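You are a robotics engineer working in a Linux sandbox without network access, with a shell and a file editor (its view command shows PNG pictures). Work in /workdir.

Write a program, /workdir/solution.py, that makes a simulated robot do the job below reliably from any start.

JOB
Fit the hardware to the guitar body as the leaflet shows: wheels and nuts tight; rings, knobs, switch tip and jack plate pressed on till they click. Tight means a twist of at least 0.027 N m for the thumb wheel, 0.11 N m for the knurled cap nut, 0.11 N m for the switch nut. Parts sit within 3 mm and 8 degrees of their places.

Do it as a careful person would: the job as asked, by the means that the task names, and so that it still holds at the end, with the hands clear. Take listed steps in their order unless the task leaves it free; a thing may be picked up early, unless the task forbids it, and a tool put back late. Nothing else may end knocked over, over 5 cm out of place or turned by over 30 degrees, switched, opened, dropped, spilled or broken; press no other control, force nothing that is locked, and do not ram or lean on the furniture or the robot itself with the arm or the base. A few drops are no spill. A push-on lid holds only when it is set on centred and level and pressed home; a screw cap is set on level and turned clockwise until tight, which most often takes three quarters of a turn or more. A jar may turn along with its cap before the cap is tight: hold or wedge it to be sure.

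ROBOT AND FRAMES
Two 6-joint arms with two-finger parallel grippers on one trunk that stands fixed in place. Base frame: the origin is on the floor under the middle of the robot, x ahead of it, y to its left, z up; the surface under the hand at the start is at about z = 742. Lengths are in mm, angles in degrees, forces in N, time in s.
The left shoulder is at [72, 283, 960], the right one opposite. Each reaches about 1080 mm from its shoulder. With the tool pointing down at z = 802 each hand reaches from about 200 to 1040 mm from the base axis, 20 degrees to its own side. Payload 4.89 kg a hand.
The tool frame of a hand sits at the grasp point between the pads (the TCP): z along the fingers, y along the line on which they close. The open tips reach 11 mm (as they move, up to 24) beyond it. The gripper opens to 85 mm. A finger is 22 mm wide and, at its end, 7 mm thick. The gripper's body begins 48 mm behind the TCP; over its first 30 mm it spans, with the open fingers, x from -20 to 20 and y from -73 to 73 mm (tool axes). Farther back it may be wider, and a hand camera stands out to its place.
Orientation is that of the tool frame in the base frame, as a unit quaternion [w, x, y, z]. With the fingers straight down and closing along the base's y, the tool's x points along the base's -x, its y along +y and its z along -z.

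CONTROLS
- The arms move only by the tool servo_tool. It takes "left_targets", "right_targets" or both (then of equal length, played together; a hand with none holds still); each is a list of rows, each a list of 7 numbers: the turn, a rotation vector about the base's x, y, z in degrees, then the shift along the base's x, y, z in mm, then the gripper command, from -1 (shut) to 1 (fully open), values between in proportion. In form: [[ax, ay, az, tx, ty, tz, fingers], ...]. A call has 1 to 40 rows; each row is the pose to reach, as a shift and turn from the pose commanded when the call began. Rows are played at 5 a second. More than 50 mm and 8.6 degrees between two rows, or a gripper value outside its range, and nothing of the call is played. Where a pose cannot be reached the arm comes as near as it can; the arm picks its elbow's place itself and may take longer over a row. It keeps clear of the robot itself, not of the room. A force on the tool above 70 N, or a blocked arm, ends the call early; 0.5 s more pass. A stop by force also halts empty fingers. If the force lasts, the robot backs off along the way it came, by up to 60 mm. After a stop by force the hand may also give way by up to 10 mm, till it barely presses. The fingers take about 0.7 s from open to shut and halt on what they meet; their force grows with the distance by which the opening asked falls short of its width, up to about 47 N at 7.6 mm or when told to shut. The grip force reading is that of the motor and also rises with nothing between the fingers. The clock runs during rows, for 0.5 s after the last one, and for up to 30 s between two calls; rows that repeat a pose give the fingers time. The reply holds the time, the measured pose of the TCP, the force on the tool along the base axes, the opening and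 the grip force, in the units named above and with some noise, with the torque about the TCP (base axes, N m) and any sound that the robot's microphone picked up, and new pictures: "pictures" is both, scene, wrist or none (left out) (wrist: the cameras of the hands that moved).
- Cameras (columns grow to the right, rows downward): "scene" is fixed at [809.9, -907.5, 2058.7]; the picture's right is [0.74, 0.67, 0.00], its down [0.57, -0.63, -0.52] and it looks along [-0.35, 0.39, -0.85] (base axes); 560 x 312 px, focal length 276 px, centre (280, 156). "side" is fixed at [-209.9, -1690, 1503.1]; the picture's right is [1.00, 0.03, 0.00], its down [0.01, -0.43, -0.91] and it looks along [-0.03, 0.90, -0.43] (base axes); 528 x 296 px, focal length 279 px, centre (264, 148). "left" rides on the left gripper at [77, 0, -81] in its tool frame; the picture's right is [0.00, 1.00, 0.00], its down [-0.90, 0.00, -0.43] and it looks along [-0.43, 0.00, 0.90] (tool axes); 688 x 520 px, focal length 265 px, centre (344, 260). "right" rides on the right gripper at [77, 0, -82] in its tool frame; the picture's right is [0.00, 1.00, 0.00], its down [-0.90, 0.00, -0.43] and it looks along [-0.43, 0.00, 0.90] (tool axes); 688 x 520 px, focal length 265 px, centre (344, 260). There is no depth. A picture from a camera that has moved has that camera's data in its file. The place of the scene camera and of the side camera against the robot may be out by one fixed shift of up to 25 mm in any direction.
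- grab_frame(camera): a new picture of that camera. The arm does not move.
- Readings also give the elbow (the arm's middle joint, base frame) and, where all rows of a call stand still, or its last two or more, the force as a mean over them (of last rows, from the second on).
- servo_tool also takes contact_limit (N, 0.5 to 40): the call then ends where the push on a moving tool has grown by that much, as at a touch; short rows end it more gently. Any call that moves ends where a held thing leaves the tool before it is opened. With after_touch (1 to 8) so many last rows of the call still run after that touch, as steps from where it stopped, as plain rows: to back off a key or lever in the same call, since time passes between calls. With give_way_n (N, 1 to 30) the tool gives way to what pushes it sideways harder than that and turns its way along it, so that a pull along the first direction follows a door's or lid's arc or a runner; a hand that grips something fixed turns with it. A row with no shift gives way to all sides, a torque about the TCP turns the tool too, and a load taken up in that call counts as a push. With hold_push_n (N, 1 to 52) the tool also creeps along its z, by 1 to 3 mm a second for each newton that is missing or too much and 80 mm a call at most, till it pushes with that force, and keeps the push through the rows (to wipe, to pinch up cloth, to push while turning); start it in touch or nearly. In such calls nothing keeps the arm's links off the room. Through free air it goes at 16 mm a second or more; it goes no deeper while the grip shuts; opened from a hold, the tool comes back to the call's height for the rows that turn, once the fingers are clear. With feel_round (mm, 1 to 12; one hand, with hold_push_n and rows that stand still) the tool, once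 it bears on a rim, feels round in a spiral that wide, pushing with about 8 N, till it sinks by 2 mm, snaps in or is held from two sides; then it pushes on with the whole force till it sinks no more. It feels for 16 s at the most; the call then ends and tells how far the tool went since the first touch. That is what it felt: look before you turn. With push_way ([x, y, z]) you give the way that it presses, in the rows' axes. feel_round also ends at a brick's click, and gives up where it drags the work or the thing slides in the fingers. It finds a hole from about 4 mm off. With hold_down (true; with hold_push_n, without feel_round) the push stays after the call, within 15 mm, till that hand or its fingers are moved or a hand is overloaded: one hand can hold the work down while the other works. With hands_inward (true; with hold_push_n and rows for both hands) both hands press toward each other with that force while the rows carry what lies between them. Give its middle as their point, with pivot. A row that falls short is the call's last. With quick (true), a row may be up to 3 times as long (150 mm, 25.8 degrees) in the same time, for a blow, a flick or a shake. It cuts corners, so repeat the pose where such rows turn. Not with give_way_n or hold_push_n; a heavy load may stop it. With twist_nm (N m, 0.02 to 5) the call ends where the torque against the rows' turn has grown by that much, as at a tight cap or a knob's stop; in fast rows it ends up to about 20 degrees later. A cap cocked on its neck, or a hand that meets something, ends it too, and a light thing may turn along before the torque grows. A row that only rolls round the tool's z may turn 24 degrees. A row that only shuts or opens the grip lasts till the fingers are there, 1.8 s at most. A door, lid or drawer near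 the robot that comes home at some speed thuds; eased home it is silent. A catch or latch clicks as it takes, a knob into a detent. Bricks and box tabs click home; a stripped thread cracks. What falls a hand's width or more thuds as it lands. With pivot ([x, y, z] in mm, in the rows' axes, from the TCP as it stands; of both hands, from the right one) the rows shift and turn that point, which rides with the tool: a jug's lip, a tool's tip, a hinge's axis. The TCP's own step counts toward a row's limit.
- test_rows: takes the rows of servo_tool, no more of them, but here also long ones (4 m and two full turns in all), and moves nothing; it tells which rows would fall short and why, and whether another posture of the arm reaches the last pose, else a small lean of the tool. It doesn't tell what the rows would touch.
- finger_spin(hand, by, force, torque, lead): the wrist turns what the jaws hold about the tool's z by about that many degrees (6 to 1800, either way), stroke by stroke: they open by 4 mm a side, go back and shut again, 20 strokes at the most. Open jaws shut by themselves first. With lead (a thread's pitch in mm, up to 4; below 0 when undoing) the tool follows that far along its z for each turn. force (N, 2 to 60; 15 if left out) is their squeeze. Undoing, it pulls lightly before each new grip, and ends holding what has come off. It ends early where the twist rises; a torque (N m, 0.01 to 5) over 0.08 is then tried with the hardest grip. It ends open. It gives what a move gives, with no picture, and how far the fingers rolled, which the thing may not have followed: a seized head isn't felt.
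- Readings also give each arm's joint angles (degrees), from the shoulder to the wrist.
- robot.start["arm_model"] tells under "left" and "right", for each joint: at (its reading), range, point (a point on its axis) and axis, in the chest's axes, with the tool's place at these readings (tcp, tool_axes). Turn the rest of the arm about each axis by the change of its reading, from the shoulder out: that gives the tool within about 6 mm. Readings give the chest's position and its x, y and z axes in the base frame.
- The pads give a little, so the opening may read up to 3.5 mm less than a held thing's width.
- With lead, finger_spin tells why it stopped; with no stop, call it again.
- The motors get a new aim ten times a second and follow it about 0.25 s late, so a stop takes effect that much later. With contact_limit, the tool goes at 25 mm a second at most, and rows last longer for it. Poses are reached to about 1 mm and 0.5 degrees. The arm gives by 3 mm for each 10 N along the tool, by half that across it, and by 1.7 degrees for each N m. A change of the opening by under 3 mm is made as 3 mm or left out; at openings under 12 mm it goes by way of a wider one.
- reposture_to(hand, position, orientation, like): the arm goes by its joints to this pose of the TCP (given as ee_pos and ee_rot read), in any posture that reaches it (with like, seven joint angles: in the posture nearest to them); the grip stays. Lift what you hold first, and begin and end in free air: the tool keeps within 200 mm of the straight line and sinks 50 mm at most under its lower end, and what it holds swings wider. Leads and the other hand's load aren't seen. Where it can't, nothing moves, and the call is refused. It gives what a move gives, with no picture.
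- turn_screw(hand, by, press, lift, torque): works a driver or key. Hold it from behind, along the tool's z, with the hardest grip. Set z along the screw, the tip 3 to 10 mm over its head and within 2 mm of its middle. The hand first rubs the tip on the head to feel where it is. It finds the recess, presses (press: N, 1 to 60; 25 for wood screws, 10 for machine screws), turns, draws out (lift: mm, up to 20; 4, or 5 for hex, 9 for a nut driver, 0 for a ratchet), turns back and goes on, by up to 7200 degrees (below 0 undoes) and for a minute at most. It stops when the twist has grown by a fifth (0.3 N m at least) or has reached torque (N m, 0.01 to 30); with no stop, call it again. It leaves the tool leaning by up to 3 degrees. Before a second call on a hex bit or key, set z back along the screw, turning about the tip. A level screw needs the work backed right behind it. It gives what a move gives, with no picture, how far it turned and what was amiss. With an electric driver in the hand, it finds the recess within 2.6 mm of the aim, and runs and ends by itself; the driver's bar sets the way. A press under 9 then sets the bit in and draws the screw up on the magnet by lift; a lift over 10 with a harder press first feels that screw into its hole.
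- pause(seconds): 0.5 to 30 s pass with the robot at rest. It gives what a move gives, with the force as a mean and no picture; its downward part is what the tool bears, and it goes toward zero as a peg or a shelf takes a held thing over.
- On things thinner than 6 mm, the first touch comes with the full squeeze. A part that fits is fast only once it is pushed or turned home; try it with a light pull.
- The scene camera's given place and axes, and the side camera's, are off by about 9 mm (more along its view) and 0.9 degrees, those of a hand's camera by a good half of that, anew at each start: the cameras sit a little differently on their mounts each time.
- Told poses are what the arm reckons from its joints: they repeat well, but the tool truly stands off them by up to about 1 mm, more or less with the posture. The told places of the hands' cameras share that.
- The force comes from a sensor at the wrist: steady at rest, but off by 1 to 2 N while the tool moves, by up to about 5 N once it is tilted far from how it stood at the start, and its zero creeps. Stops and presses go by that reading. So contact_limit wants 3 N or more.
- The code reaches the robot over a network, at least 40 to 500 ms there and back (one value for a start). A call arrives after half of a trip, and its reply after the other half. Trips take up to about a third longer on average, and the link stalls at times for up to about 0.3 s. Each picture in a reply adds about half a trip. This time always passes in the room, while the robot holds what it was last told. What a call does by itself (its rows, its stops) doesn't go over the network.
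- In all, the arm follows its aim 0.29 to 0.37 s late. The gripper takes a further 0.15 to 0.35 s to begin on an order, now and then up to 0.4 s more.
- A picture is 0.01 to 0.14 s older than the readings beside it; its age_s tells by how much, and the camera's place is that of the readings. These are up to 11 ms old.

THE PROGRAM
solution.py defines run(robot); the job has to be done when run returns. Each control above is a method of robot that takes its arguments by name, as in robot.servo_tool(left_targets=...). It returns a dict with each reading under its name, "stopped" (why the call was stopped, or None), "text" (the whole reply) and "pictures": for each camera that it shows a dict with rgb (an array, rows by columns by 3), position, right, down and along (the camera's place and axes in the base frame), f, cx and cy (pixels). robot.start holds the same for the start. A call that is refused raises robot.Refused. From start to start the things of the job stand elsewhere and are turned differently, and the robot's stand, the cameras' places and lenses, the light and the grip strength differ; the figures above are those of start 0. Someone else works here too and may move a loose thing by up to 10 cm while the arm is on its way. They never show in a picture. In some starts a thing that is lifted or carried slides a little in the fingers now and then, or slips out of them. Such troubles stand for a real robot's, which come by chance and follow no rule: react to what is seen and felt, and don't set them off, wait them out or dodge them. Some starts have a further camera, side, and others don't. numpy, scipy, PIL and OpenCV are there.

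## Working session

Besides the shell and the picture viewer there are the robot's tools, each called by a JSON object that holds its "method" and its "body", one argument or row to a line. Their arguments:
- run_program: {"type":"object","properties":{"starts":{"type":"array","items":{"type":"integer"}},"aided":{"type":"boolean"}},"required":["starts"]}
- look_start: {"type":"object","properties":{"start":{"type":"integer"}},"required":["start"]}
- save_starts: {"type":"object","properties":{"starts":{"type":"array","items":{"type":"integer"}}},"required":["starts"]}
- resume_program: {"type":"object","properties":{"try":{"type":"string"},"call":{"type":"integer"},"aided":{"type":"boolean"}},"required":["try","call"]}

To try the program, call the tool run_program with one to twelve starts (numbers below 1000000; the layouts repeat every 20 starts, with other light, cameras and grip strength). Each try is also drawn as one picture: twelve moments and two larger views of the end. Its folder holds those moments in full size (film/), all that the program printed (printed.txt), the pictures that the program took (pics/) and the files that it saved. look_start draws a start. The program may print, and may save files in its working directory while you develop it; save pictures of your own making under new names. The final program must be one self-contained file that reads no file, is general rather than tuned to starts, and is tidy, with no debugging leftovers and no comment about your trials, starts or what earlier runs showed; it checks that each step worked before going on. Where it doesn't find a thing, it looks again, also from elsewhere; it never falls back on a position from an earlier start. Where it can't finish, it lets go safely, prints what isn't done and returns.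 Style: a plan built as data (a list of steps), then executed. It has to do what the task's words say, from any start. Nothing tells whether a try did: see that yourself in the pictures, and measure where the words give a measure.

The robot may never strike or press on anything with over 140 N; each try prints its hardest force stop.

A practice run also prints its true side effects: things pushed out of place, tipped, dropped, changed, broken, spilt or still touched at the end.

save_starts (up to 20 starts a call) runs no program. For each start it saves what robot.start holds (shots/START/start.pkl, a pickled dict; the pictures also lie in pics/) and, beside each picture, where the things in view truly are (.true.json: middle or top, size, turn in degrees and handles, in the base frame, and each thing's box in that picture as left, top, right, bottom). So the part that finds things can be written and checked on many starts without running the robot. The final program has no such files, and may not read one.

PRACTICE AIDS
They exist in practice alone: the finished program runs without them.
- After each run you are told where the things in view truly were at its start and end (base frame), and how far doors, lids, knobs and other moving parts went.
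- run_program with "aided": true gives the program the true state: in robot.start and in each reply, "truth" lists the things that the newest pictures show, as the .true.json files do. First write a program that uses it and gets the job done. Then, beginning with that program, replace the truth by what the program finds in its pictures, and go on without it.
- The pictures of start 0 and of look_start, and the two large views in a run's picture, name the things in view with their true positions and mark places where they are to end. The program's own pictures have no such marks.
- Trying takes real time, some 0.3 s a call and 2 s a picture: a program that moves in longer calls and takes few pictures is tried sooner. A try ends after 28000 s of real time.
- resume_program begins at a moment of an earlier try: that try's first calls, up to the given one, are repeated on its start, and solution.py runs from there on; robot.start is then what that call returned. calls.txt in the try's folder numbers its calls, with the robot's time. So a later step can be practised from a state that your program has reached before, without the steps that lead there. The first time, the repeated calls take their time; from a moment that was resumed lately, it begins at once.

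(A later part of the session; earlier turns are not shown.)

View /tmp/m0.png

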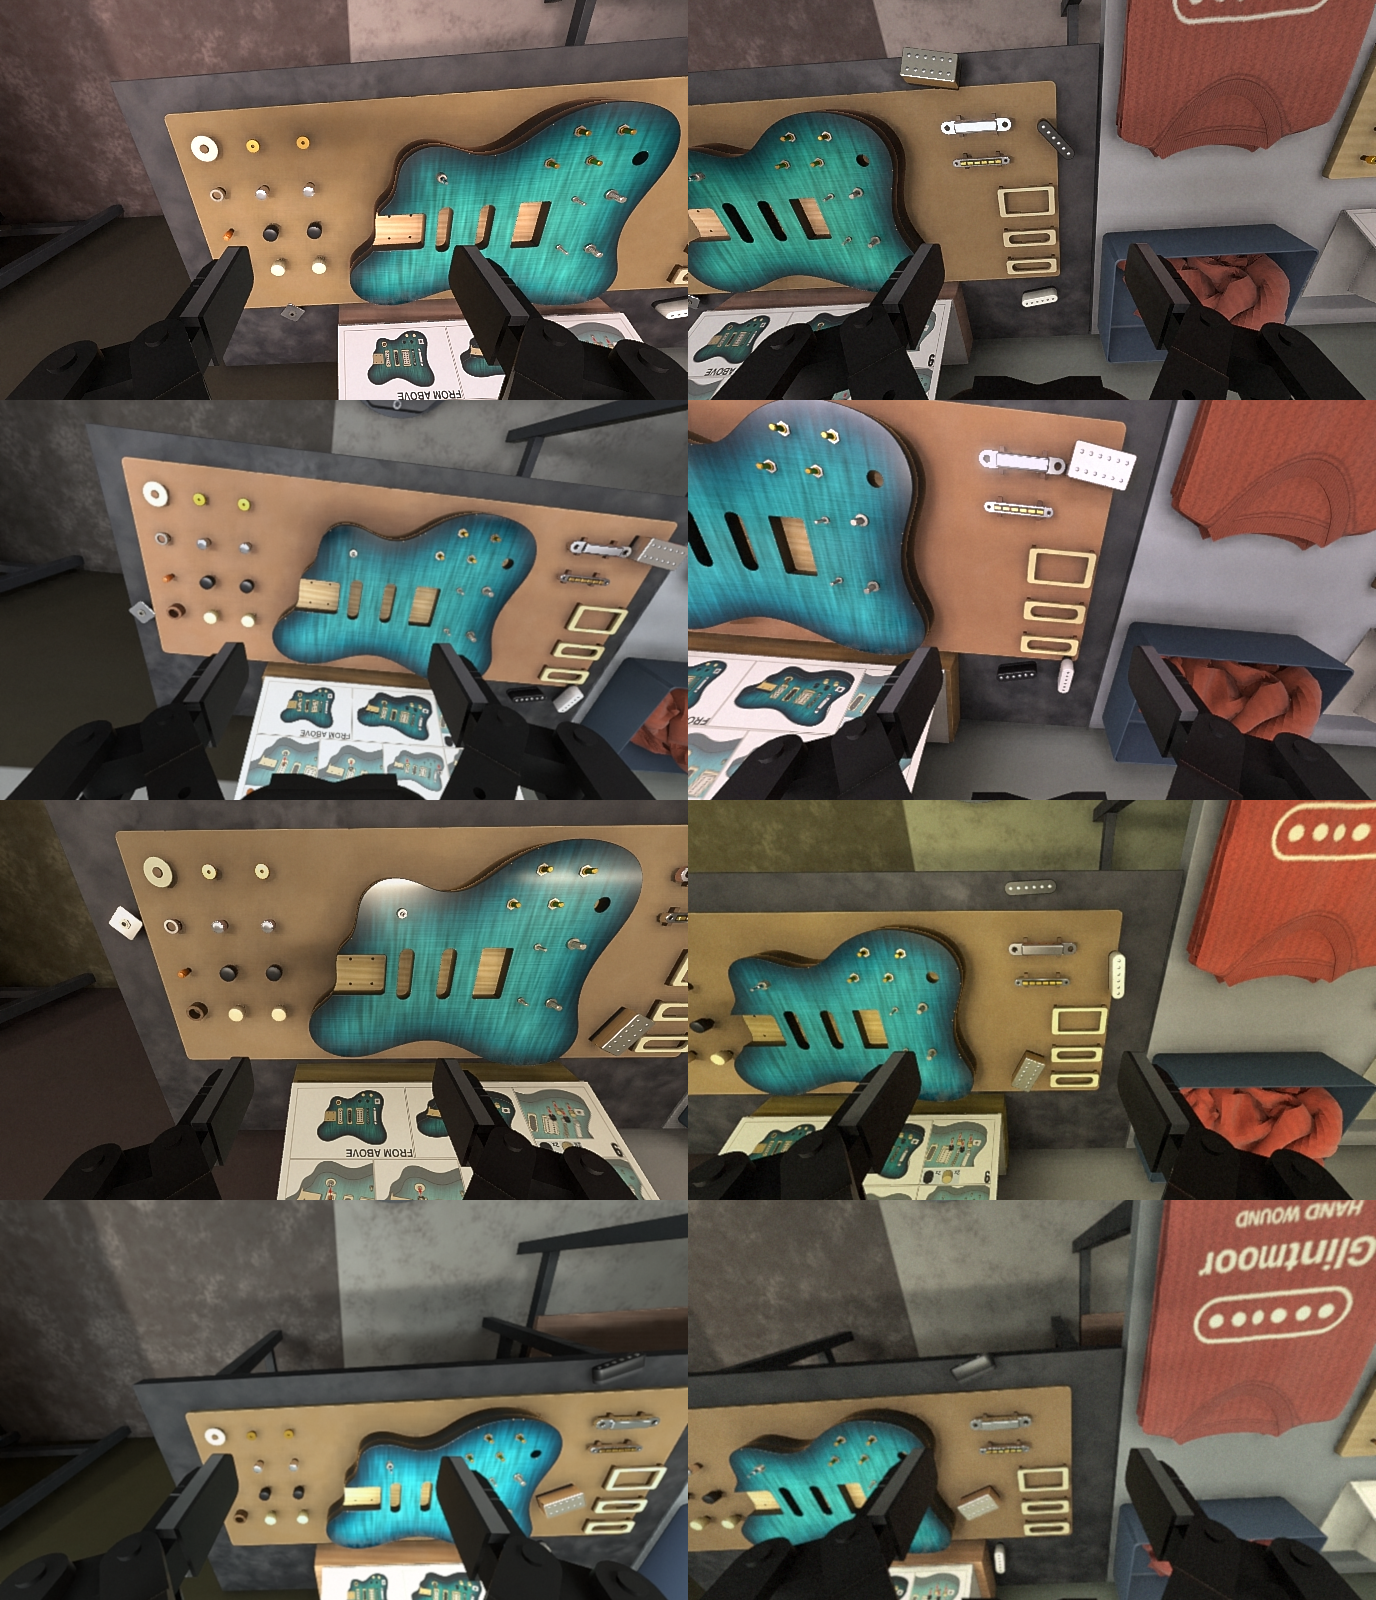

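View /tmp/m1.png

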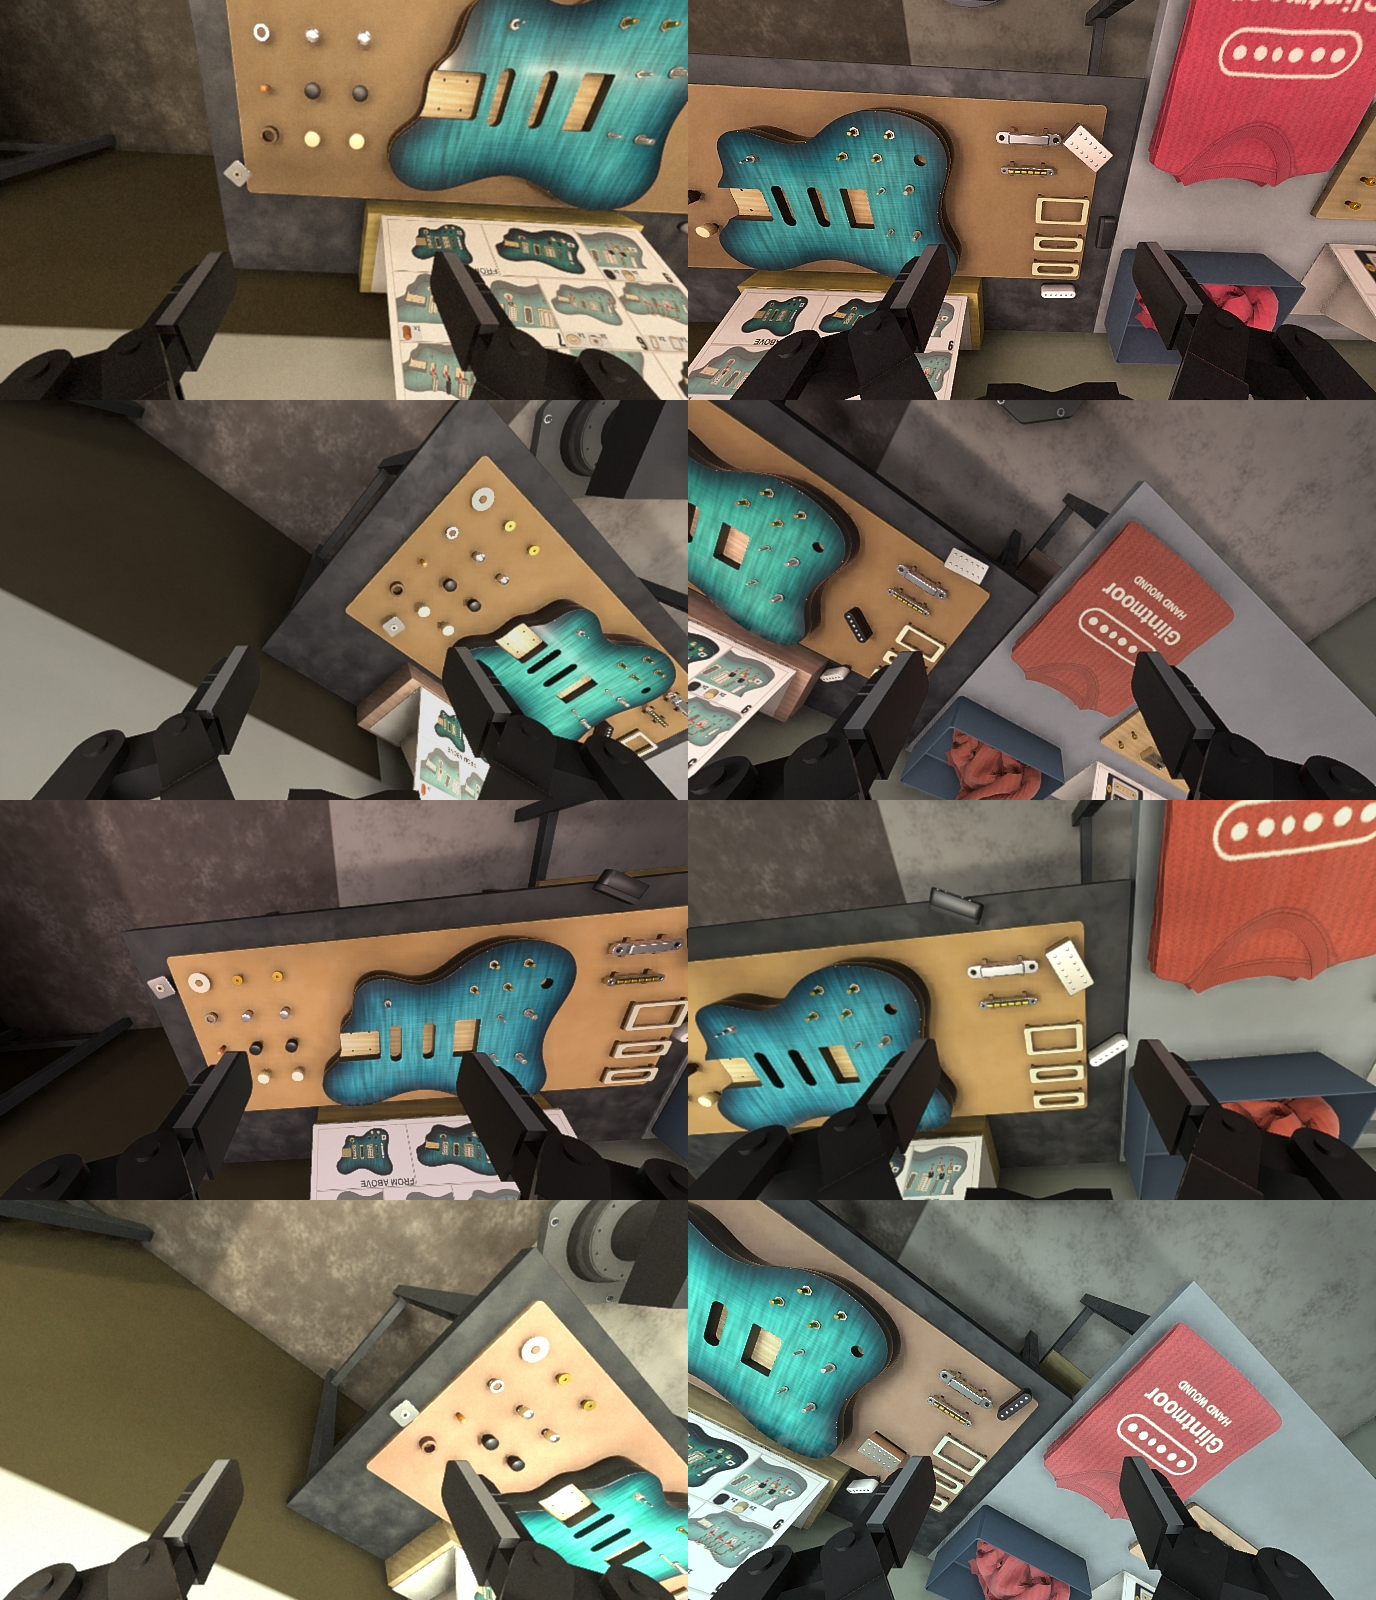

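View /tmp/m2.png

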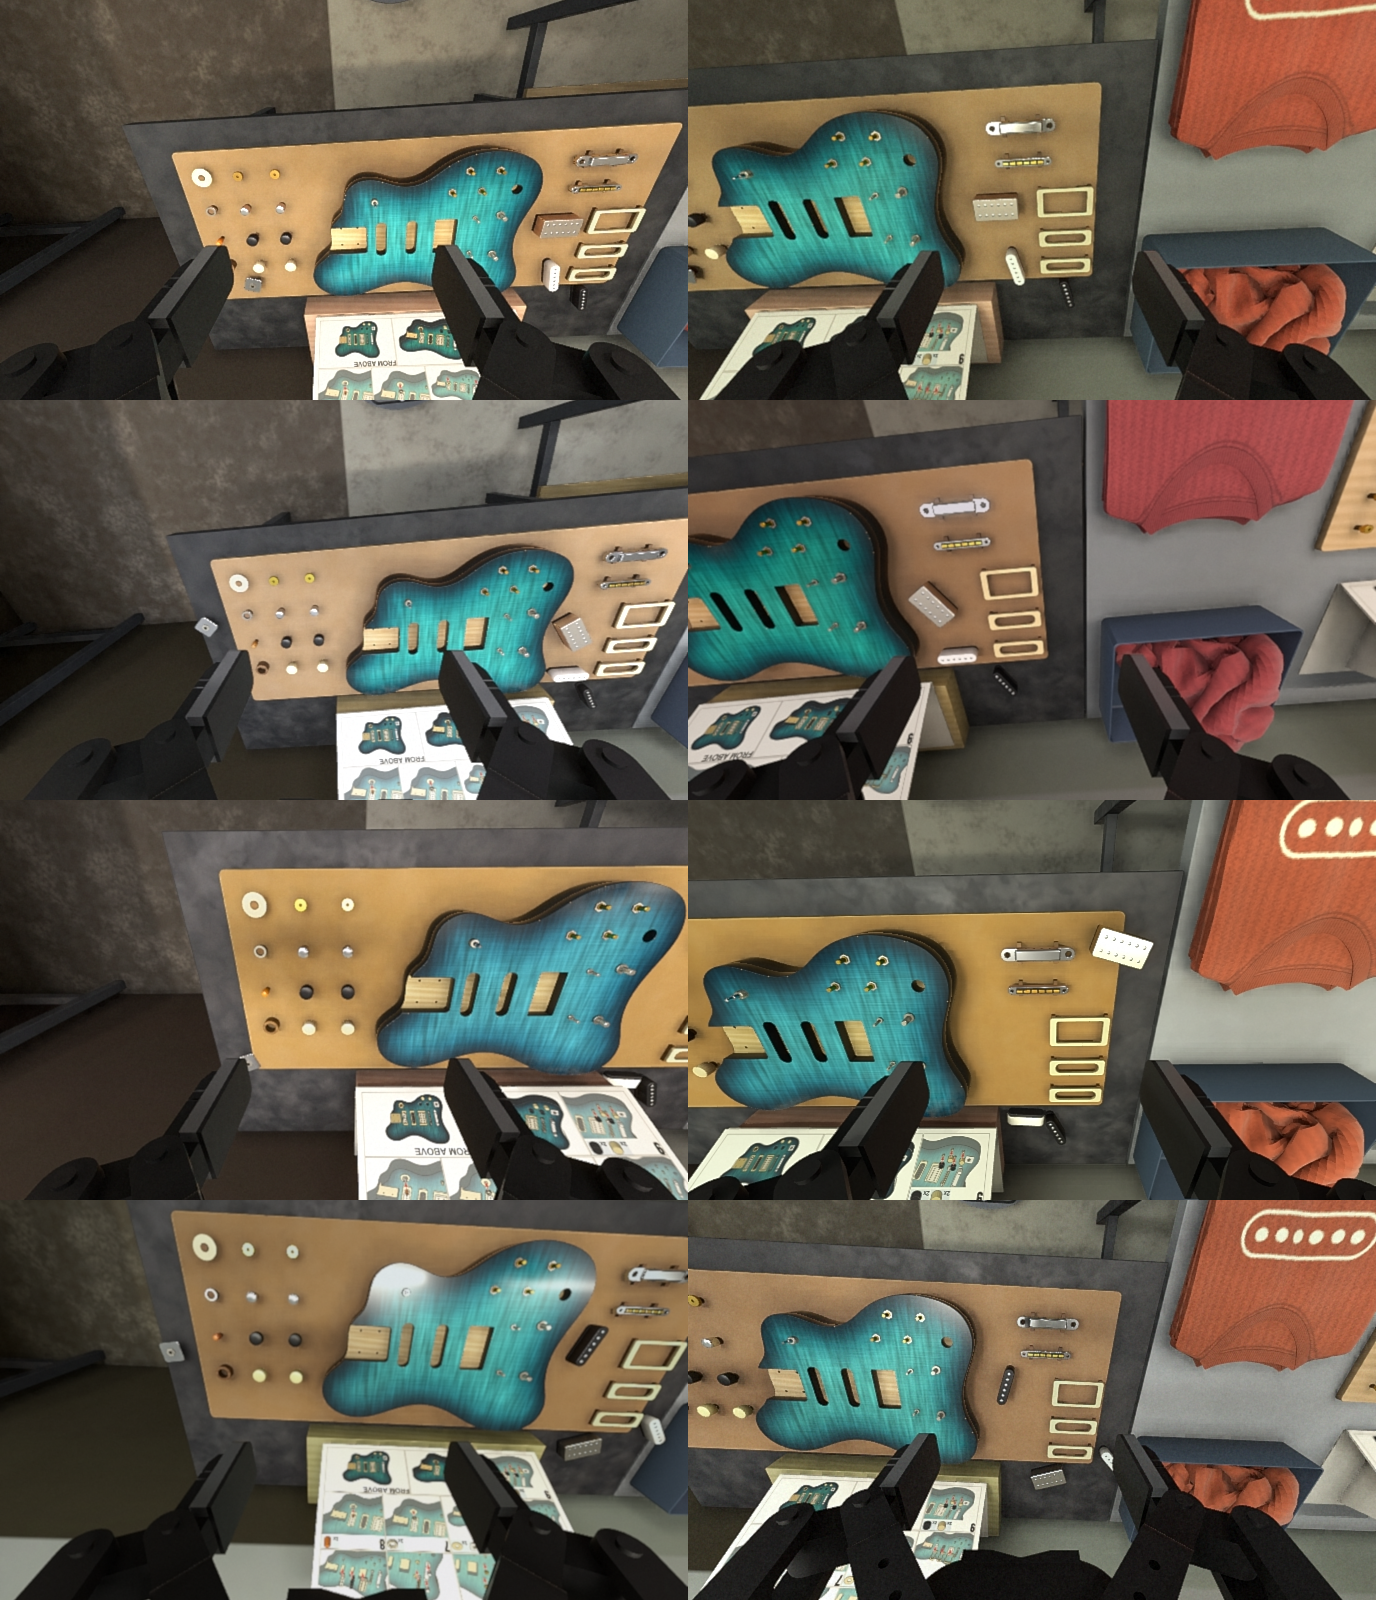

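```bash
cd /workdir; cat > /tmp/a.py <<'E'
import json,glob,pickle
for s in range(20):
    th={}
    for c in ['left','right','scene','side']:
        try: d=json.load(open(f'shots/{s}/pics/000_{c}.true.json'))
        except: continue
        for t in d['things']:
            th[(t['name'],tuple(t['centre']))]=t
    print('---',s)
    for k,t in th.items():
        if t['name'].endswith('pickup') or 'jack' in t['name'] or 'body' in t['name'] or 'tailp' in t['name']: print('  ',t['name'],t['centre'],t['size'],t['yaw'],t['tilt'],t['foot_top_z'])
st=pickle.load(open(f'shots/0/start.pkl','rb'))
print(st['arm_model'])
E
python3 /tmp/a.py
```

```text
--- 0
   white pickup [871.0, 343.0, 755.0] [17.0, 68.0, 26.0] 14.0 0 [742.0, 768.0]
   black pickup [569.0, 362.0, 769.0] [17.0, 68.0, 26.0] -46.0 0 [756.0, 782.0]
   wide silver pickup [482.0, 201.0, 762.0] [37.0, 68.0, 26.0] -6.0 27 [742.0, 782.0]
   tailpiece [552.0, 253.0, 769.0] [17.0, 96.0, 13.0] 4.0 0 [762.0, 775.0]
--- 1
   white pickup [858.0, 256.0, 757.0] [18.0, 69.0, 27.0] -94.0 15 [735.0, 779.0]
   black pickup [857.0, 175.0, 749.0] [18.0, 69.0, 27.0] 7.0 0 [735.0, 762.0]
   wide silver pickup [547.0, 279.0, 763.0] [38.0, 69.0, 27.0] 167.0 0 [749.0, 776.0]
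   tailpiece [542.0, 191.0, 762.0] [18.0, 98.0, 13.0] -6.0 0 [756.0, 769.0]
--- 2
   white pickup [586.0, 306.0, 761.0] [17.0, 65.0, 25.0] -83.0 0 [749.0, 774.0]
   black pickup [474.0, 185.0, 748.0] [17.0, 65.0, 25.0] 4.0 0 [736.0, 761.0]
   wide silver pickup [760.0, 182.0, 761.0] [35.0, 65.0, 25.0] 66.0 0 [749.0, 774.0]
   tailpiece [550.0, 202.0, 761.0] [17.0, 92.0, 12.0] 1.0 0 [755.0, 767.0]
--- 3
   white pickup [992.0, 244.0, 748.0] [17.0, 65.0, 25.0] -90.0 0 [735.0, 761.0]
   black pickup [583.0, 227.0, 744.0] [17.0, 65.0, 25.0] -134.0 90 [735.0, 752.0]
   wide silver pickup [824.0, 217.0, 761.0] [35.0, 65.0, 25.0] -151.0 0 [748.0, 774.0]
   tailpiece [664.0, 263.0, 761.0] [17.0, 92.0, 12.0] 4.0 0 [755.0, 767.0]
--- 4
   white pickup [850.0, 256.0, 747.0] [18.0, 69.0, 27.0] 179.0 0 [734.0, 760.0]
   black pickup [714.0, 339.0, 742.0] [18.0, 69.0, 27.0] 65.0 90 [734.0, 751.0]
   wide silver pickup [549.0, 288.0, 761.0] [37.0, 69.0, 27.0] -41.0 0 [747.0, 774.0]
   tailpiece [536.0, 201.0, 761.0] [18.0, 97.0, 13.0] -3.0 0 [754.0, 767.0]
--- 5
   white pickup [771.0, -426.0, 762.0] [17.0, 65.0, 26.0] -156.0 17 [740.0, 784.0]
   black pickup [654.0, -345.0, 767.0] [17.0, 65.0, 26.0] 102.0 0 [754.0, 780.0]
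   wide silver pickup [543.0, -138.0, 760.0] [36.0, 65.0, 26.0] -30.0 28 [741.0, 780.0]
   tailpiece [570.0, -216.0, 767.0] [17.0, 93.0, 12.0] -38.0 0 [761.0, 773.0]
--- 6
   white pickup [731.0, 379.0, 762.0] [17.0, 67.0, 26.0] -139.0 0 [749.0, 775.0]
   black pickup [517.0, 165.0, 758.0] [17.0, 67.0, 26.0] -12.0 90 [749.0, 766.0]
   wide silver pickup [590.0, 310.0, 776.0] [36.0, 67.0, 26.0] -59.0 0 [763.0, 789.0]
   tailpiece [595.0, 222.0, 775.0] [17.0, 95.0, 12.0] 6.0 0 [769.0, 782.0]
--- 7
   white pickup [856.0, -361.0, 766.0] [18.0, 69.0, 27.0] -158.0 19 [742.0, 790.0]
   black pickup [674.0, -55.0, 771.0] [18.0, 69.0, 27.0] 39.0 0 [757.0, 784.0]
   wide silver pickup [773.0, -300.0, 771.0] [38.0, 69.0, 27.0] -46.0 0 [757.0, 784.0]
   tailpiece [650.0, -134.0, 771.0] [18.0, 98.0, 13.0] -39.0 0 [764.0, 777.0]
--- 8
   white pickup [821.0, 235.0, 758.0] [17.0, 66.0, 26.0] 105.0 0 [745.0, 771.0]
   black pickup [890.0, 326.0, 745.0] [17.0, 66.0, 26.0] 107.0 0 [732.0, 758.0]
   wide silver pickup [709.0, 209.0, 758.0] [36.0, 66.0, 26.0] 3.0 0 [745.0, 771.0]
   tailpiece [590.0, 247.0, 758.0] [17.0, 93.0, 12.0] 3.0 0 [752.0, 764.0]
--- 9
   white pickup [815.0, 259.0, 765.0] [17.0, 66.0, 26.0] 5.0 0 [752.0, 778.0]
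   black pickup [888.0, 337.0, 752.0] [17.0, 66.0, 26.0] -55.0 0 [739.0, 765.0]
   wide silver pickup [717.0, 233.0, 765.0] [36.0, 66.0, 26.0] -51.0 0 [752.0, 778.0]
   tailpiece [573.0, 284.0, 765.0] [17.0, 94.0, 12.0] 5.0 0 [759.0, 771.0]
--- 10
   white pickup [858.0, 247.0, 750.0] [17.0, 66.0, 26.0] -3.0 90 [741.0, 759.0]
   black pickup [881.0, 301.0, 754.0] [17.0, 66.0, 26.0] -65.0 0 [741.0, 767.0]
   wide silver pickup [544.0, 371.0, 768.0] [36.0, 66.0, 26.0] -16.0 0 [755.0, 781.0]
   tailpiece [553.0, 269.0, 767.0] [17.0, 94.0, 12.0] 0.0 0 [761.0, 774.0]
--- 11
   white pickup [799.0, 316.0, 752.0] [17.0, 67.0, 26.0] -51.0 0 [739.0, 765.0]
   black pickup [632.0, 113.0, 766.0] [17.0, 67.0, 26.0] 73.0 0 [753.0, 779.0]
   wide silver pickup [840.0, 192.0, 752.0] [36.0, 67.0, 26.0] -163.0 0 [739.0, 765.0]
   tailpiece [529.0, 181.0, 765.0] [17.0, 94.0, 12.0] -2.0 0 [759.0, 772.0]
--- 12
   white pickup [860.0, 319.0, 745.0] [18.0, 68.0, 27.0] 113.0 0 [731.0, 758.0]
   black pickup [874.0, 221.0, 745.0] [18.0, 68.0, 27.0] 92.0 0 [731.0, 758.0]
   wide silver pickup [801.0, 398.0, 745.0] [37.0, 68.0, 27.0] 101.0 0 [731.0, 758.0]
   tailpiece [548.0, 248.0, 758.0] [18.0, 97.0, 13.0] 2.0 0 [752.0, 764.0]
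--- 13
   white pickup [878.0, 385.0, 752.0] [18.0, 70.0, 27.0] -97.0 90 [743.0, 761.0]
   black pickup [909.0, 380.0, 756.0] [18.0, 70.0, 27.0] -5.0 0 [743.0, 770.0]
   wide silver pickup [690.0, 362.0, 770.0] [38.0, 70.0, 27.0] 2.0 0 [757.0, 784.0]
   tailpiece [565.0, 406.0, 770.0] [18.0, 99.0, 13.0] 2.0 0 [764.0, 777.0]
--- 14
   white pickup [603.0, 268.0, 767.0] [18.0, 69.0, 27.0] 23.0 0 [753.0, 781.0]
   black pickup [970.0, 213.0, 749.0] [18.0, 69.0, 27.0] -55.0 90 [740.0, 757.0]
   wide silver pickup [757.0, 198.0, 767.0] [38.0, 69.0, 27.0] -87.0 0 [753.0, 781.0]
   tailpiece [647.0, 282.0, 767.0] [18.0, 98.0, 13.0] -4.0 0 [760.0, 773.0]
--- 15
   white pickup [734.0, 328.0, 756.0] [18.0, 68.0, 27.0] -107.0 0 [743.0, 770.0]
   black pickup [555.0, 196.0, 770.0] [18.0, 68.0, 27.0] -163.0 0 [757.0, 783.0]
   wide silver pickup [892.0, 157.0, 765.0] [37.0, 68.0, 27.0] -47.0 15 [742.0, 788.0]
   tailpiece [589.0, 177.0, 770.0] [18.0, 97.0, 13.0] 5.0 0 [763.0, 776.0]
--- 16
   white pickup [926.0, 251.0, 754.0] [17.0, 68.0, 27.0] -165.0 0 [741.0, 768.0]
   black pickup [822.0, 250.0, 768.0] [17.0, 68.0, 27.0] -89.0 0 [755.0, 781.0]
   wide silver pickup [720.0, 229.0, 768.0] [37.0, 68.0, 27.0] 6.0 0 [755.0, 781.0]
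   tailpiece [595.0, 262.0, 768.0] [17.0, 96.0, 13.0] 6.0 0 [761.0, 774.0]
--- 17
   white pickup [732.0, 234.0, 768.0] [17.0, 67.0, 26.0] -116.0 0 [755.0, 781.0]
   black pickup [947.0, 266.0, 755.0] [17.0, 67.0, 26.0] -116.0 0 [742.0, 768.0]
   wide silver pickup [808.0, 412.0, 755.0] [36.0, 67.0, 26.0] 108.0 0 [742.0, 768.0]
   tailpiece [626.0, 284.0, 768.0] [17.0, 95.0, 12.0] -6.0 0 [762.0, 774.0]
--- 18
   white pickup [764.0, 268.0, 760.0] [17.0, 65.0, 25.0] 0.0 0 [747.0, 772.0]
   black pickup [708.0, 268.0, 760.0] [17.0, 65.0, 25.0] 0.0 0 [747.0, 772.0]
   wide silver pickup [838.0, 323.0, 747.0] [35.0, 65.0, 25.0] -90.0 0 [734.0, 759.0]
   tailpiece [528.0, 314.0, 759.0] [17.0, 92.0, 12.0] 0.0 0 [753.0, 765.0]
--- 19
   white pickup [749.0, 272.0, 758.0] [18.0, 69.0, 27.0] -135.0 0 [745.0, 771.0]
   black pickup [869.0, 347.0, 744.0] [18.0, 69.0, 27.0] 156.0 0 [731.0, 758.0]
   wide silver pickup [486.0, 81.0, 744.0] [37.0, 69.0, 27.0] -176.0 0 [731.0, 758.0]
   tailpiece [560.0, 333.0, 758.0] [18.0, 97.0, 13.0] 0.0 0 [751.0, 764.0]
{'left': {'at': [-4.97, 2.35, 0.0, 101.25, 103.73, 89.96, -5.03], 'range': [[-170.0, 170.0], [-95.0, 112.0], [0.0, 0.0], [2.0, 164.0], [-66.0, 273.0], [-170.0, 170.0], [-175.0, 175.0]], 'point': [[60.0, 420.0, 0.0], [72.0, 282.5, 0.0], [72.0, 282.5, 0.0], [78.0, 414.5, 424.6], [457.6, 447.5, 332.5], [468.6, 321.0, 332.5], [568.4, 329.6, 232.7]], 'axis': [[0.0, 0.0, -1.0], [-0.0866, 0.9962, 0.0], [0.0, 0.0, 0.0], [-0.0866, 0.9962, 0.0], [0.0866, -0.9962, 0.0], [0.9962, 0.0866, 0.0023], [-0.0024, 0.0005, 1.0]], 'slides': [False, False, False, False, False, False, False], 'tcp': [568.8, 329.5, 90.6], 'tool_axes': [[-1.0, 0.0011, -0.0024], [0.0011, 1.0, -0.0005], [0.0024, -0.0005, -1.0]]}, 'right': {'at': [5.81, 8.13, 0.0, 100.61, 108.71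, 90.0, 5.82], 'range': [[-170.0, 170.0], [-95.0, 112.0], [0.0, 0.0], [2.0, 164.0], [-66.0, 273.0], [-170.0, 170.0], [-175.0, 175.0]], 'point': [[60.0, -420.0, 0.0], [46.0, -282.7, 0.0], [46.0, -282.7, 0.0], [119.1, -407.0, 420.7], [488.4, -369.4, 294.8], [475.5, -243.0, 294.8], [575.0, -232.9, 194.7]], 'axis': [[0.0, 0.0, 1.0], [-0.1012, 0.9949, 0.0], [0.0, 0.0, 0.0], [-0.1012, 0.9949, 0.0], [0.1012, -0.9949, 0.0], [-0.9949, -0.1012, 0.0005], [-0.0005, -0.0001, -1.0]], 'slides': [False, False, False, False, False, False, False], 'tcp': [574.9, -232.9, 52.7], 'tool_axes': [[-1.0, 0.0002, 0.0005], [0.0002, 1.0, -0.0001], [-0.0005, -0.0001, -1.0]]}}
```

```bash
mkdir -p /workdir/dev; cd /workdir; cat > dev/base0.py <<'E'
import numpy as np, pickle, os, time
from scipy.spatial.transform import Rotation as Rot
from PIL import Image
def q2R(q): return Rot.from_quat([q[1],q[2],q[3],q[0]]).as_matrix()
def Rz(a): return Rot.from_euler('z',a,degrees=True).as_matrix()
def Ry(a): return Rot.from_euler('y',a,degrees=True).as_matrix()
def Rx(a): return Rot.from_euler('x',a,degrees=True).as_matrix()
DOWN=np.diag([-1.,1,-1])
class Arm:
    def __init__(s,robot,side):
        s.r=robot; s.side=side; s.sync(robot.start); s.g=min(1,robot.start[side+'_gripper_width']/42.5-1); s.last=robot.start
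    def sync(s,o):
        s.p=np.array(o[s.side+'_ee_pos'],float); s.R=q2R(o[s.side+'_ee_rot'])
    def go(s,p=None,R=None,w=None,step=45,astep=8,hold=0,**kw):
        p=s.p if p is None else np.array(p,float); R=s.R if R is None else R
        if w is not None: s.g=float(np.clip(w/42.5-1,-1,1))
        while True:
            d=p-s.p; rv=Rot.from_matrix(R@s.R.T).as_rotvec(degrees=True)
            n=max(1,int(np.ceil(max(np.linalg.norm(d)/step,np.linalg.norm(rv)/astep))))
            m=min(n,40-hold)
            rows=[[*(rv*k/n),*(d*k/n),s.g] for k in range(1,m+1)]
            rows+= [rows[-1]]*hold
            o=s.r.servo_tool(**{s.side+'_targets':[[float(x) for x in r] for r in rows]},**kw)
            s.last=o
            if o['stopped']:
                print('STOP',o['stopped']); s.sync(o); return o
            s.p=s.p+d*m/n; s.R=Rot.from_rotvec(rv*m/n,degrees=True).as_matrix()@s.R
            if m==n: return o
    def pic(s,name):
        o=s.r.grab_frame(camera=s.side)
        pickle.dump(o,open(name+'.pkl','wb'))
        return o
E
cat > dev/e1.py <<'E'
def run(robot):
    print(os.getcwd(), os.listdir('.'))
    print(robot.start.get('truth'))
    L=Arm(robot,'left'); R=Arm(robot,'right')
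    L.go([500,500,1100])
    for i,(p,t) in enumerate([((800,0,1100),35),((850,-100,1080),35),((850,100,1080),35),((820,-100,1000),35),((820,100,1000),35)]):
        o=R.go(p,Ry(-t)@DOWN)
        print(o['text'])
        o=R.pic(f'leaf{i}')
        print(o['text'])
E
cat dev/base0.py dev/e1.py > solution.py
```

```text
(no output)
```

{"method": "run_program", "body": {
  "starts": [0],
  "aided": true
}}

```text
start 0: the program ran to its end; ended at 14 s after 11 calls; force stops 0; side effects: none; picture: runs/002_start0/film.png
truly, at the start (base frame, mm): white pickup middle [871.0, 343.0, 755.0], turned 14.0 degrees; black pickup middle [569.0, 362.0, 769.0], turned -46.0 degrees; wide silver pickup middle [482.0, 201.0, 762.0], turned -6.0 degrees; guitar bridge middle [602.0, 256.0, 768.0], turned 4.0 degrees; tailpiece middle [552.0, 253.0, 769.0], turned 4.0 degrees; switch washer middle [587.0, -412.0, 763.0], turned -86.0 degrees; narrow pickup ring middle [792.0, 328.0, 765.0], turned 4.0 degrees; narrow pickup ring middle [734.0, 325.0, 765.0], turned 4.0 degrees; wide pickup ring middle [668.0, 321.0, 765.0], turned 4.0 degrees; thumb wheel middle [579.0, -287.0, 765.0], turned -86.0 degrees; knurled cap nut middle [641.0, -283.0, 770.0], turned -86.0 degrees; thumb wheel middle [583.0, -350.0, 765.0], turned -86.0 degrees; knurled cap nut middle [645.0, -346.0, 770.0], turned -86.0 degrees; black knob middle [704.0, -279.0, 770.0], turned -86.0 degrees; black knob middle [708.0, -342.0, 770.0], turned -86.0 degrees; cream knob middle [767.0, -275.0, 770.0], turned -86.0 degrees
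truly, at the end (base frame, mm): white pickup middle [871.0, 343.0, 755.0], turned 14.0 degrees; black pickup middle [569.0, 362.0, 769.0], turned -46.0 degrees; wide silver pickup middle [482.0, 201.0, 762.0], turned -6.0 degrees; guitar bridge middle [602.0, 256.0, 768.0], turned 4.0 degrees; tailpiece middle [552.0, 253.0, 769.0], turned 4.0 degrees; narrow pickup ring middle [792.0, 328.0, 765.0], turned 4.0 degrees; narrow pickup ring middle [734.0, 325.0, 765.0], turned 4.0 degrees; wide pickup ring middle [668.0, 321.0, 765.0], turned 4.0 degrees; jack plate middle [881.0, -329.0, 751.0], turned 55.0 degrees; body hardware leaflet middle [937.0, -23.0, 938.0], turned -86.0 degrees; guitar body middle [684.0, -43.0, 787.0], turned -86.0 degrees; large work board middle [684.0, -39.0, 757.0], turned -86.0 degrees; folded red t-shirt middle [414.0, 576.0, 771.0], turned -85.0 degrees; folded red t-shirt middle [431.0, 583.0, 751.0], turned -88.0 degrees
w: [295.8, -347.1, 1306.0]
right joints allow a turn about the tool's z of: [160.0, -180.0]
chest position: [0.1, -0.2, 959.8]
chest axes: [[1.0, -0.0001, 0.0], [0.0001, 1.0, 0.0001], [0.0, -0.0001, 1.0]]
taken
time_s: 8.6
left_ee_pos: [499.3, 500.6, 1099.7]
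left_ee_rot: [0.001, 0.0, 1.0, 0.0]
left_force: [0.2, -0.5, -0.4]
left_moment: [0.05, 0.03, 0.0]
left_gripper_width: 85.3
left_grip_force: 0.1
left_joint angles: [-27.8, -8.7, 0.0, 104.4, 95.8, 90.0, -27.9]
left_elbow: [6.1, 384.1, 1380.1]
right_ee_pos: [849.2, 100.0, 1079.5]
right_ee_rot: [0.298, 0.0, 0.954, -0.002]
right_force: [0.5, 1.6, 1.0]
right_moment: [-0.18, 0.15, -0.09]
right_gripper_width: 85.3
right_grip_force: 0.1
right_joint angles: [29.4, 54.5, 0.0, 32.5, 118.0, 106.3, 24.8]
right_elbow: [357.9, -244.1, 1207.0]
right joints allow a turn about the tool's z of: [150.0, -200.0]
chest position: [0.1, -0.1, 959.8]
chest axes: [[1.0, 0.0001, 0.0], [-0.0001, 1.0, 0.0], [0.0, 0.0, 1.0]]
taken
time_s: 10.8
left_ee_pos: [499.6, 499.7, 1099.9]
left_ee_rot: [0.001, 0.001, 1.0, 0.0]
left_force: [0.1, 0.1, -0.1]
left_moment: [-0.02, 0.04, 0.0]
left_gripper_width: 85.3
left_grip_force: 0.0
left_joint angles: [-27.8, -8.7, 0.0, 104.3, 95.8, 89.9, -27.9]
left_elbow: [6.1, 384.1, 1380.1]
right_ee_pos: [819.1, -100.0, 1000.1]
right_ee_rot: [0.301, 0.0, 0.954, 0.001]
right_force: [1.0, 1.7, 0.8]
right_moment: [-0.2, 0.19, -0.1]
right_gripper_width: 85.3
right_grip_force: 0.1
right_joint angles: [16.2, 35.4, 0.0, 79.4, 148.7, 99.1, 13.4]
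right_elbow: [294.0, -345.1, 1306.9]
right joints allow a turn about the tool's z of: [160.0, -180.0]
chest position: [0.1, -0.2, 959.8]
chest axes: [[1.0, -0.0001, 0.0], [0.0001, 1.0, 0.0001], [0.0, -0.0001, 1.0]]
taken
time_s: 13.1
left_ee_pos: [499.5, 500.3, 1099.8]
left_ee_rot: [0.001, 0.001, 1.0, 0.0]
left_force: [-0.4, -0.2, -0.1]
left_moment: [0.05, -0.08, 0.01]
left_gripper_width: 85.3
left_grip_force: 0.1
left_joint angles: [-27.8, -8.7, 0.0, 104.4, 95.8, 90.0, -27.9]
left_elbow: [6.1, 384.1, 1380.1]
right_ee_pos: [819.8, 100.1, 1000.2]
right_ee_rot: [0.3, 0.001, 0.954, -0.002]
right_force: [1.0, 1.8, 0.8]
right_moment: [-0.2, 0.19, -0.1]
right_gripper_width: 85.3
right_grip_force: 0.0
right_joint angles: [30.4, 51.0, 0.0, 50.9, 132.7, 107.0, 25.8]
right_elbow: [341.0, -246.9, 1228.0]
right joints allow a turn about the tool's z of: [150.0, -200.0]
chest position: [0.1, -0.0, 959.8]
chest axes: [[1.0, 0.0001, 0.0], [-0.0001, 1.0, -0.0001], [0.0, 0.0001, 1.0]]
taken
```

```bash
cd /workdir; ls -R runs/002_start0 | head -70; head -c 4500 runs/002_start0/printed.txt; cat runs/002_start0/calls.txt | cut -c1-200
```

```text
runs/002_start0:
calls.txt
film
film.png
leaf0.pkl
leaf1.pkl
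leaf2.pkl
leaf3.pkl
leaf4.pkl
pics
printed.txt
solution.py

runs/002_start0/film:
00_0s.png
01_0s.png
02_6s.png
03_6s.png
04_6s.png
05_6s.png
06_13s.png
07_13s.png
08_13s.png
09_13s.png
10_14s.png
11_14s.png

runs/002_start0/pics:
000_left.json
000_left.png
000_right.json
000_right.png
000_scene.json
000_scene.png
000_side.json
000_side.png
003_right.json
003_right.png
006_right.json
006_right.png
008_right.json
008_right.png
010_right.json
010_right.png
013_right.json
013_right.png
/workdir/runs/002_start0 ['.link', 'solution.py', 'printed.txt', 'pics']
[{'name': 'white pickup', 'centre': [871.0, 343.0, 755.0], 'size': [17.0, 68.0, 26.0], 'yaw': 14.0, 'tilt': 0, 'foot_top_z': [742.0, 768.0]}, {'name': 'black pickup', 'centre': [569.0, 362.0, 769.0], 'size': [17.0, 68.0, 26.0], 'yaw': -46.0, 'tilt': 0, 'foot_top_z': [756.0, 782.0]}, {'name': 'wide silver pickup', 'centre': [482.0, 201.0, 762.0], 'size': [37.0, 68.0, 26.0], 'yaw': -6.0, 'tilt': 27, 'foot_top_z': [742.0, 782.0]}, {'name': 'guitar bridge', 'centre': [602.0, 256.0, 768.0], 'size': [12.0, 82.0, 11.0], 'yaw': 4.0, 'tilt': 0, 'foot_top_z': [762.0, 773.0]}, {'name': 'tailpiece', 'centre': [552.0, 253.0, 769.0], 'size': [17.0, 96.0, 13.0], 'yaw': 4.0, 'tilt': 0, 'foot_top_z': [762.0, 775.0]}, {'name': 'switch washer', 'centre': [587.0, -412.0, 763.0], 'size': [33.0, 31.0, 2.0], 'yaw': -86.0, 'tilt': 0, 'foot_top_z': [762.0, 764.0]}, {'name': 'narrow pickup ring', 'centre': [792.0, 328.0, 765.0], 'size': [29.0, 87.0, 5.0], 'yaw': 4.0, 'tilt': 0, 'foot_top_z': [762.0, 767.0]}, {'name': 'narrow pickup ring', 'centre': [734.0, 325.0, 765.0], 'size': [29.0, 87.0, 5.0], 'yaw': 4.0, 'tilt': 0, 'foot_top_z': [762.0, 767.0]}, {'name': 'wide pickup ring', 'centre': [668.0, 321.0, 765.0], 'size': [48.0, 87.0, 5.0], 'yaw': 4.0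, 'tilt': 0, 'foot_top_z': [762.0, 767.0]}, {'name': 'thumb wheel', 'centre': [579.0, -287.0, 765.0], 'size': [16.0, 16.0, 5.0], 'yaw': -86.0, 'tilt': 0, 'foot_top_z': [762.0, 767.0]}, {'name': 'knurled cap nut', 'centre': [641.0, -283.0, 770.0], 'size': [15.0, 14.0, 14.0], 'yaw': -86.0, 'tilt': 0, 'foot_top_z': [762.0, 777.0]}, {'name': 'thumb wheel', 'centre': [583.0, -350.0, 765.0], 'size': [16.0, 16.0, 5.0], 'yaw': -86.0, 'tilt': 0, 'foot_top_z': [762.0, 767.0]}, {'name': 'knurled cap nut', 'centre': [645.0, -346.0, 770.0], 'size': [15.0, 14.0, 14.0], 'yaw': -86.0, 'tilt': 0, 'foot_top_z': [762.0, 777.0]}, {'name': 'black knob', 'centre': [704.0, -279.0, 770.0], 'size': [21.0, 20.0, 15.0], 'yaw': -86.0, 'tilt': 0, 'foot_top_z': [762.0, 778.0]}, {'name': 'black knob', 'centre': [708.0, -342.0, 770.0], 'size': [21.0, 20.0, 15.0], 'yaw': -86.0, 'tilt': 0, 'foot_top_z': [762.0, 778.0]}, {'name': 'cream knob', 'centre': [767.0, -275.0, 770.0], 'size': [21.0, 20.0, 15.0], 'yaw': -86.0, 'tilt': 0, 'foot_top_z': [762.0, 778.0]}]
time_s: 4.3
left_ee_pos: [499.5, 500.4, 1099.7]
left_ee_rot: [0.001, 0.001, 1.0, 0.0]
left_force: [-0.1, 0.0, -0.1]
left_moment: [0.01, 0.0, 0.03]
left_gripper_width: 85.3
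left_grip_force: 0.1
left_joint angles: [-27.8, -8.7, 0.0, 104.4, 95.8, 90.0, -27.9]
left_elbow: [6.1, 384.1, 1380.1]
right_ee_pos: [800.2, 0.5, 1100.0]
right_ee_rot: [0.297, 0.0, 0.955, -0.002]
right_force: [0.5, 1.9, 0.7]
right_moment: [-0.2, 0.14, -0.11]
right_gripper_width: 85.3
right_grip_force: 0.1
right_joint angles: [24.4, 36.1, 0.0, 62.2, 130.3, 103.7, 20.6]
right_elbow: [285.1, -310.1, 1303.0]
right joints allow a turn about the tool's z of: [150.0, -190.0]
chest position: [0.1, -0.0, 959.8]
chest axes: [[1.0, 0.0001, 0.0], [-0.0001, 1.0, -0.0001], [0.0, 0.0001, 1.0]]
taken
time_s: 6.2
left_ee_pos: [499.6, 500.0, 1099.8]
left_ee_rot: [0.001, 0.001, 1.0, 0.0]
left_force: [-0.4, -0.3, -0.2]
left_moment: [0.03, -0.06, 0.02]
left_gripper_width: 85.3
left_grip_force: 0.0
left_joint angles: [-27.8, -8.7, 0.0, 104.4, 95.8, 89.9, -27.9]
left_elbow: [6.1, 384.1, 1380.1]
right_ee_pos: [850.0, -100.1, 1080.8]
right_ee_rot: [0.298, 0.0, 0.954, 0.0]
right_force: [0.3, 1.7, 1.1]
right_moment: [-0.2, 0.15, -0.12]
right_gripper_width: 85.3
right_grip_force: 0.1
right_joint angles: [15.5, 35.6, 0.0, 66.4, 135.7, 98.7, 12.9]
right_elbow: [295.8, -347.1, 1306.0]
right joints allow a turn about the tool's z of: [160.0, -180.0]
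chest position: [0.1, -0.2, 959.8]
chest axes: [[1.0, -0.0001, 0.0], [0.0001, 1.0, 0.0001], [0.0, -0.0001, 1.0]]
taken
time_s: 8.6
left_ee_pos: [499.3, 500.6, 1099.7]
left_ee_rot: [0.001, 0.0, 1.0, 0.0]
left_force: [0.2, -0.5, -0.4]
left_moment: [0.05, 0.03, 0.0]
left_gripper_width: 85.3
left_grip_force: 0.1
left_joint angles: [-27.8, -8.7, 0.0, 104.4, 95.8, 90.0, -27.9]
left_elbow: [6.1, 384.1, 1380.1]
right_ee_pos: [849.2, 100.0, 1079.5]
right_ee_rot: [0.298, 0.0, 0.954, -0.002]
right_force: [0.5, 1.6, 1.0]
right_moment: [-0.18, 0.15, -0.09]
right_gripper_width: 85.3
right_grip_force: 0.1
right_joint angles: [29.4, 54.5, 0.0, 32.5, 118.0, 106.3, 24.8]
right_elbow: [357.9, -244.1, 1207.0]
right joints allow a turn about the 1 1.8 s servo_tool
2 4.3 s servo_tool
3 4.6 s grab_frame
4 6.2 s servo_tool
5 6.4 s grab_frame
6 8.6 s servo_tool
7 8.8 s grab_frame
8 10.8 s servo_tool
9 11.1 s grab_frame
10 13.1 s servo_tool
11 13.3 s grab_frame
```

```bash
cd /workdir; cat > dev/mont.py <<'E'
#!/usr/bin/env python3
# mont.py out cols scale rot crop files...
import sys
from PIL import Image, ImageDraw
out,cols,scale,rot,crop=sys.argv[1],int(sys.argv[2]),float(sys.argv[3]),int(sys.argv[4]),sys.argv[5]
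ims=[]
for f in sys.argv[6:]:
    im=Image.open(f).convert('RGB')
    if crop!='-': im=im.crop(tuple(map(int,crop.split(','))))
    im=im.rotate(rot,expand=True).resize((int(im.width*scale),int(im.height*scale)),Image.LANCZOS)
    ImageDraw.Draw(im).text((3,3),f.split('/')[-1][:-4],fill=(255,255,0))
    ims.append(im)
w,h=max(i.width for i in ims),max(i.height for i in ims)
M=Image.new('RGB',(w*cols,h*((len(ims)+cols-1)//cols)))
for i,im in enumerate(ims): M.paste(im,(w*(i%cols),h*(i//cols)))
M.save(out)
E
chmod +x dev/mont.py; dev/mont.py /tmp/a.png 2 1.3 180 - runs/002_start0/pics/0{06,08,10,13}_right.png
```

```text
(no output)
```

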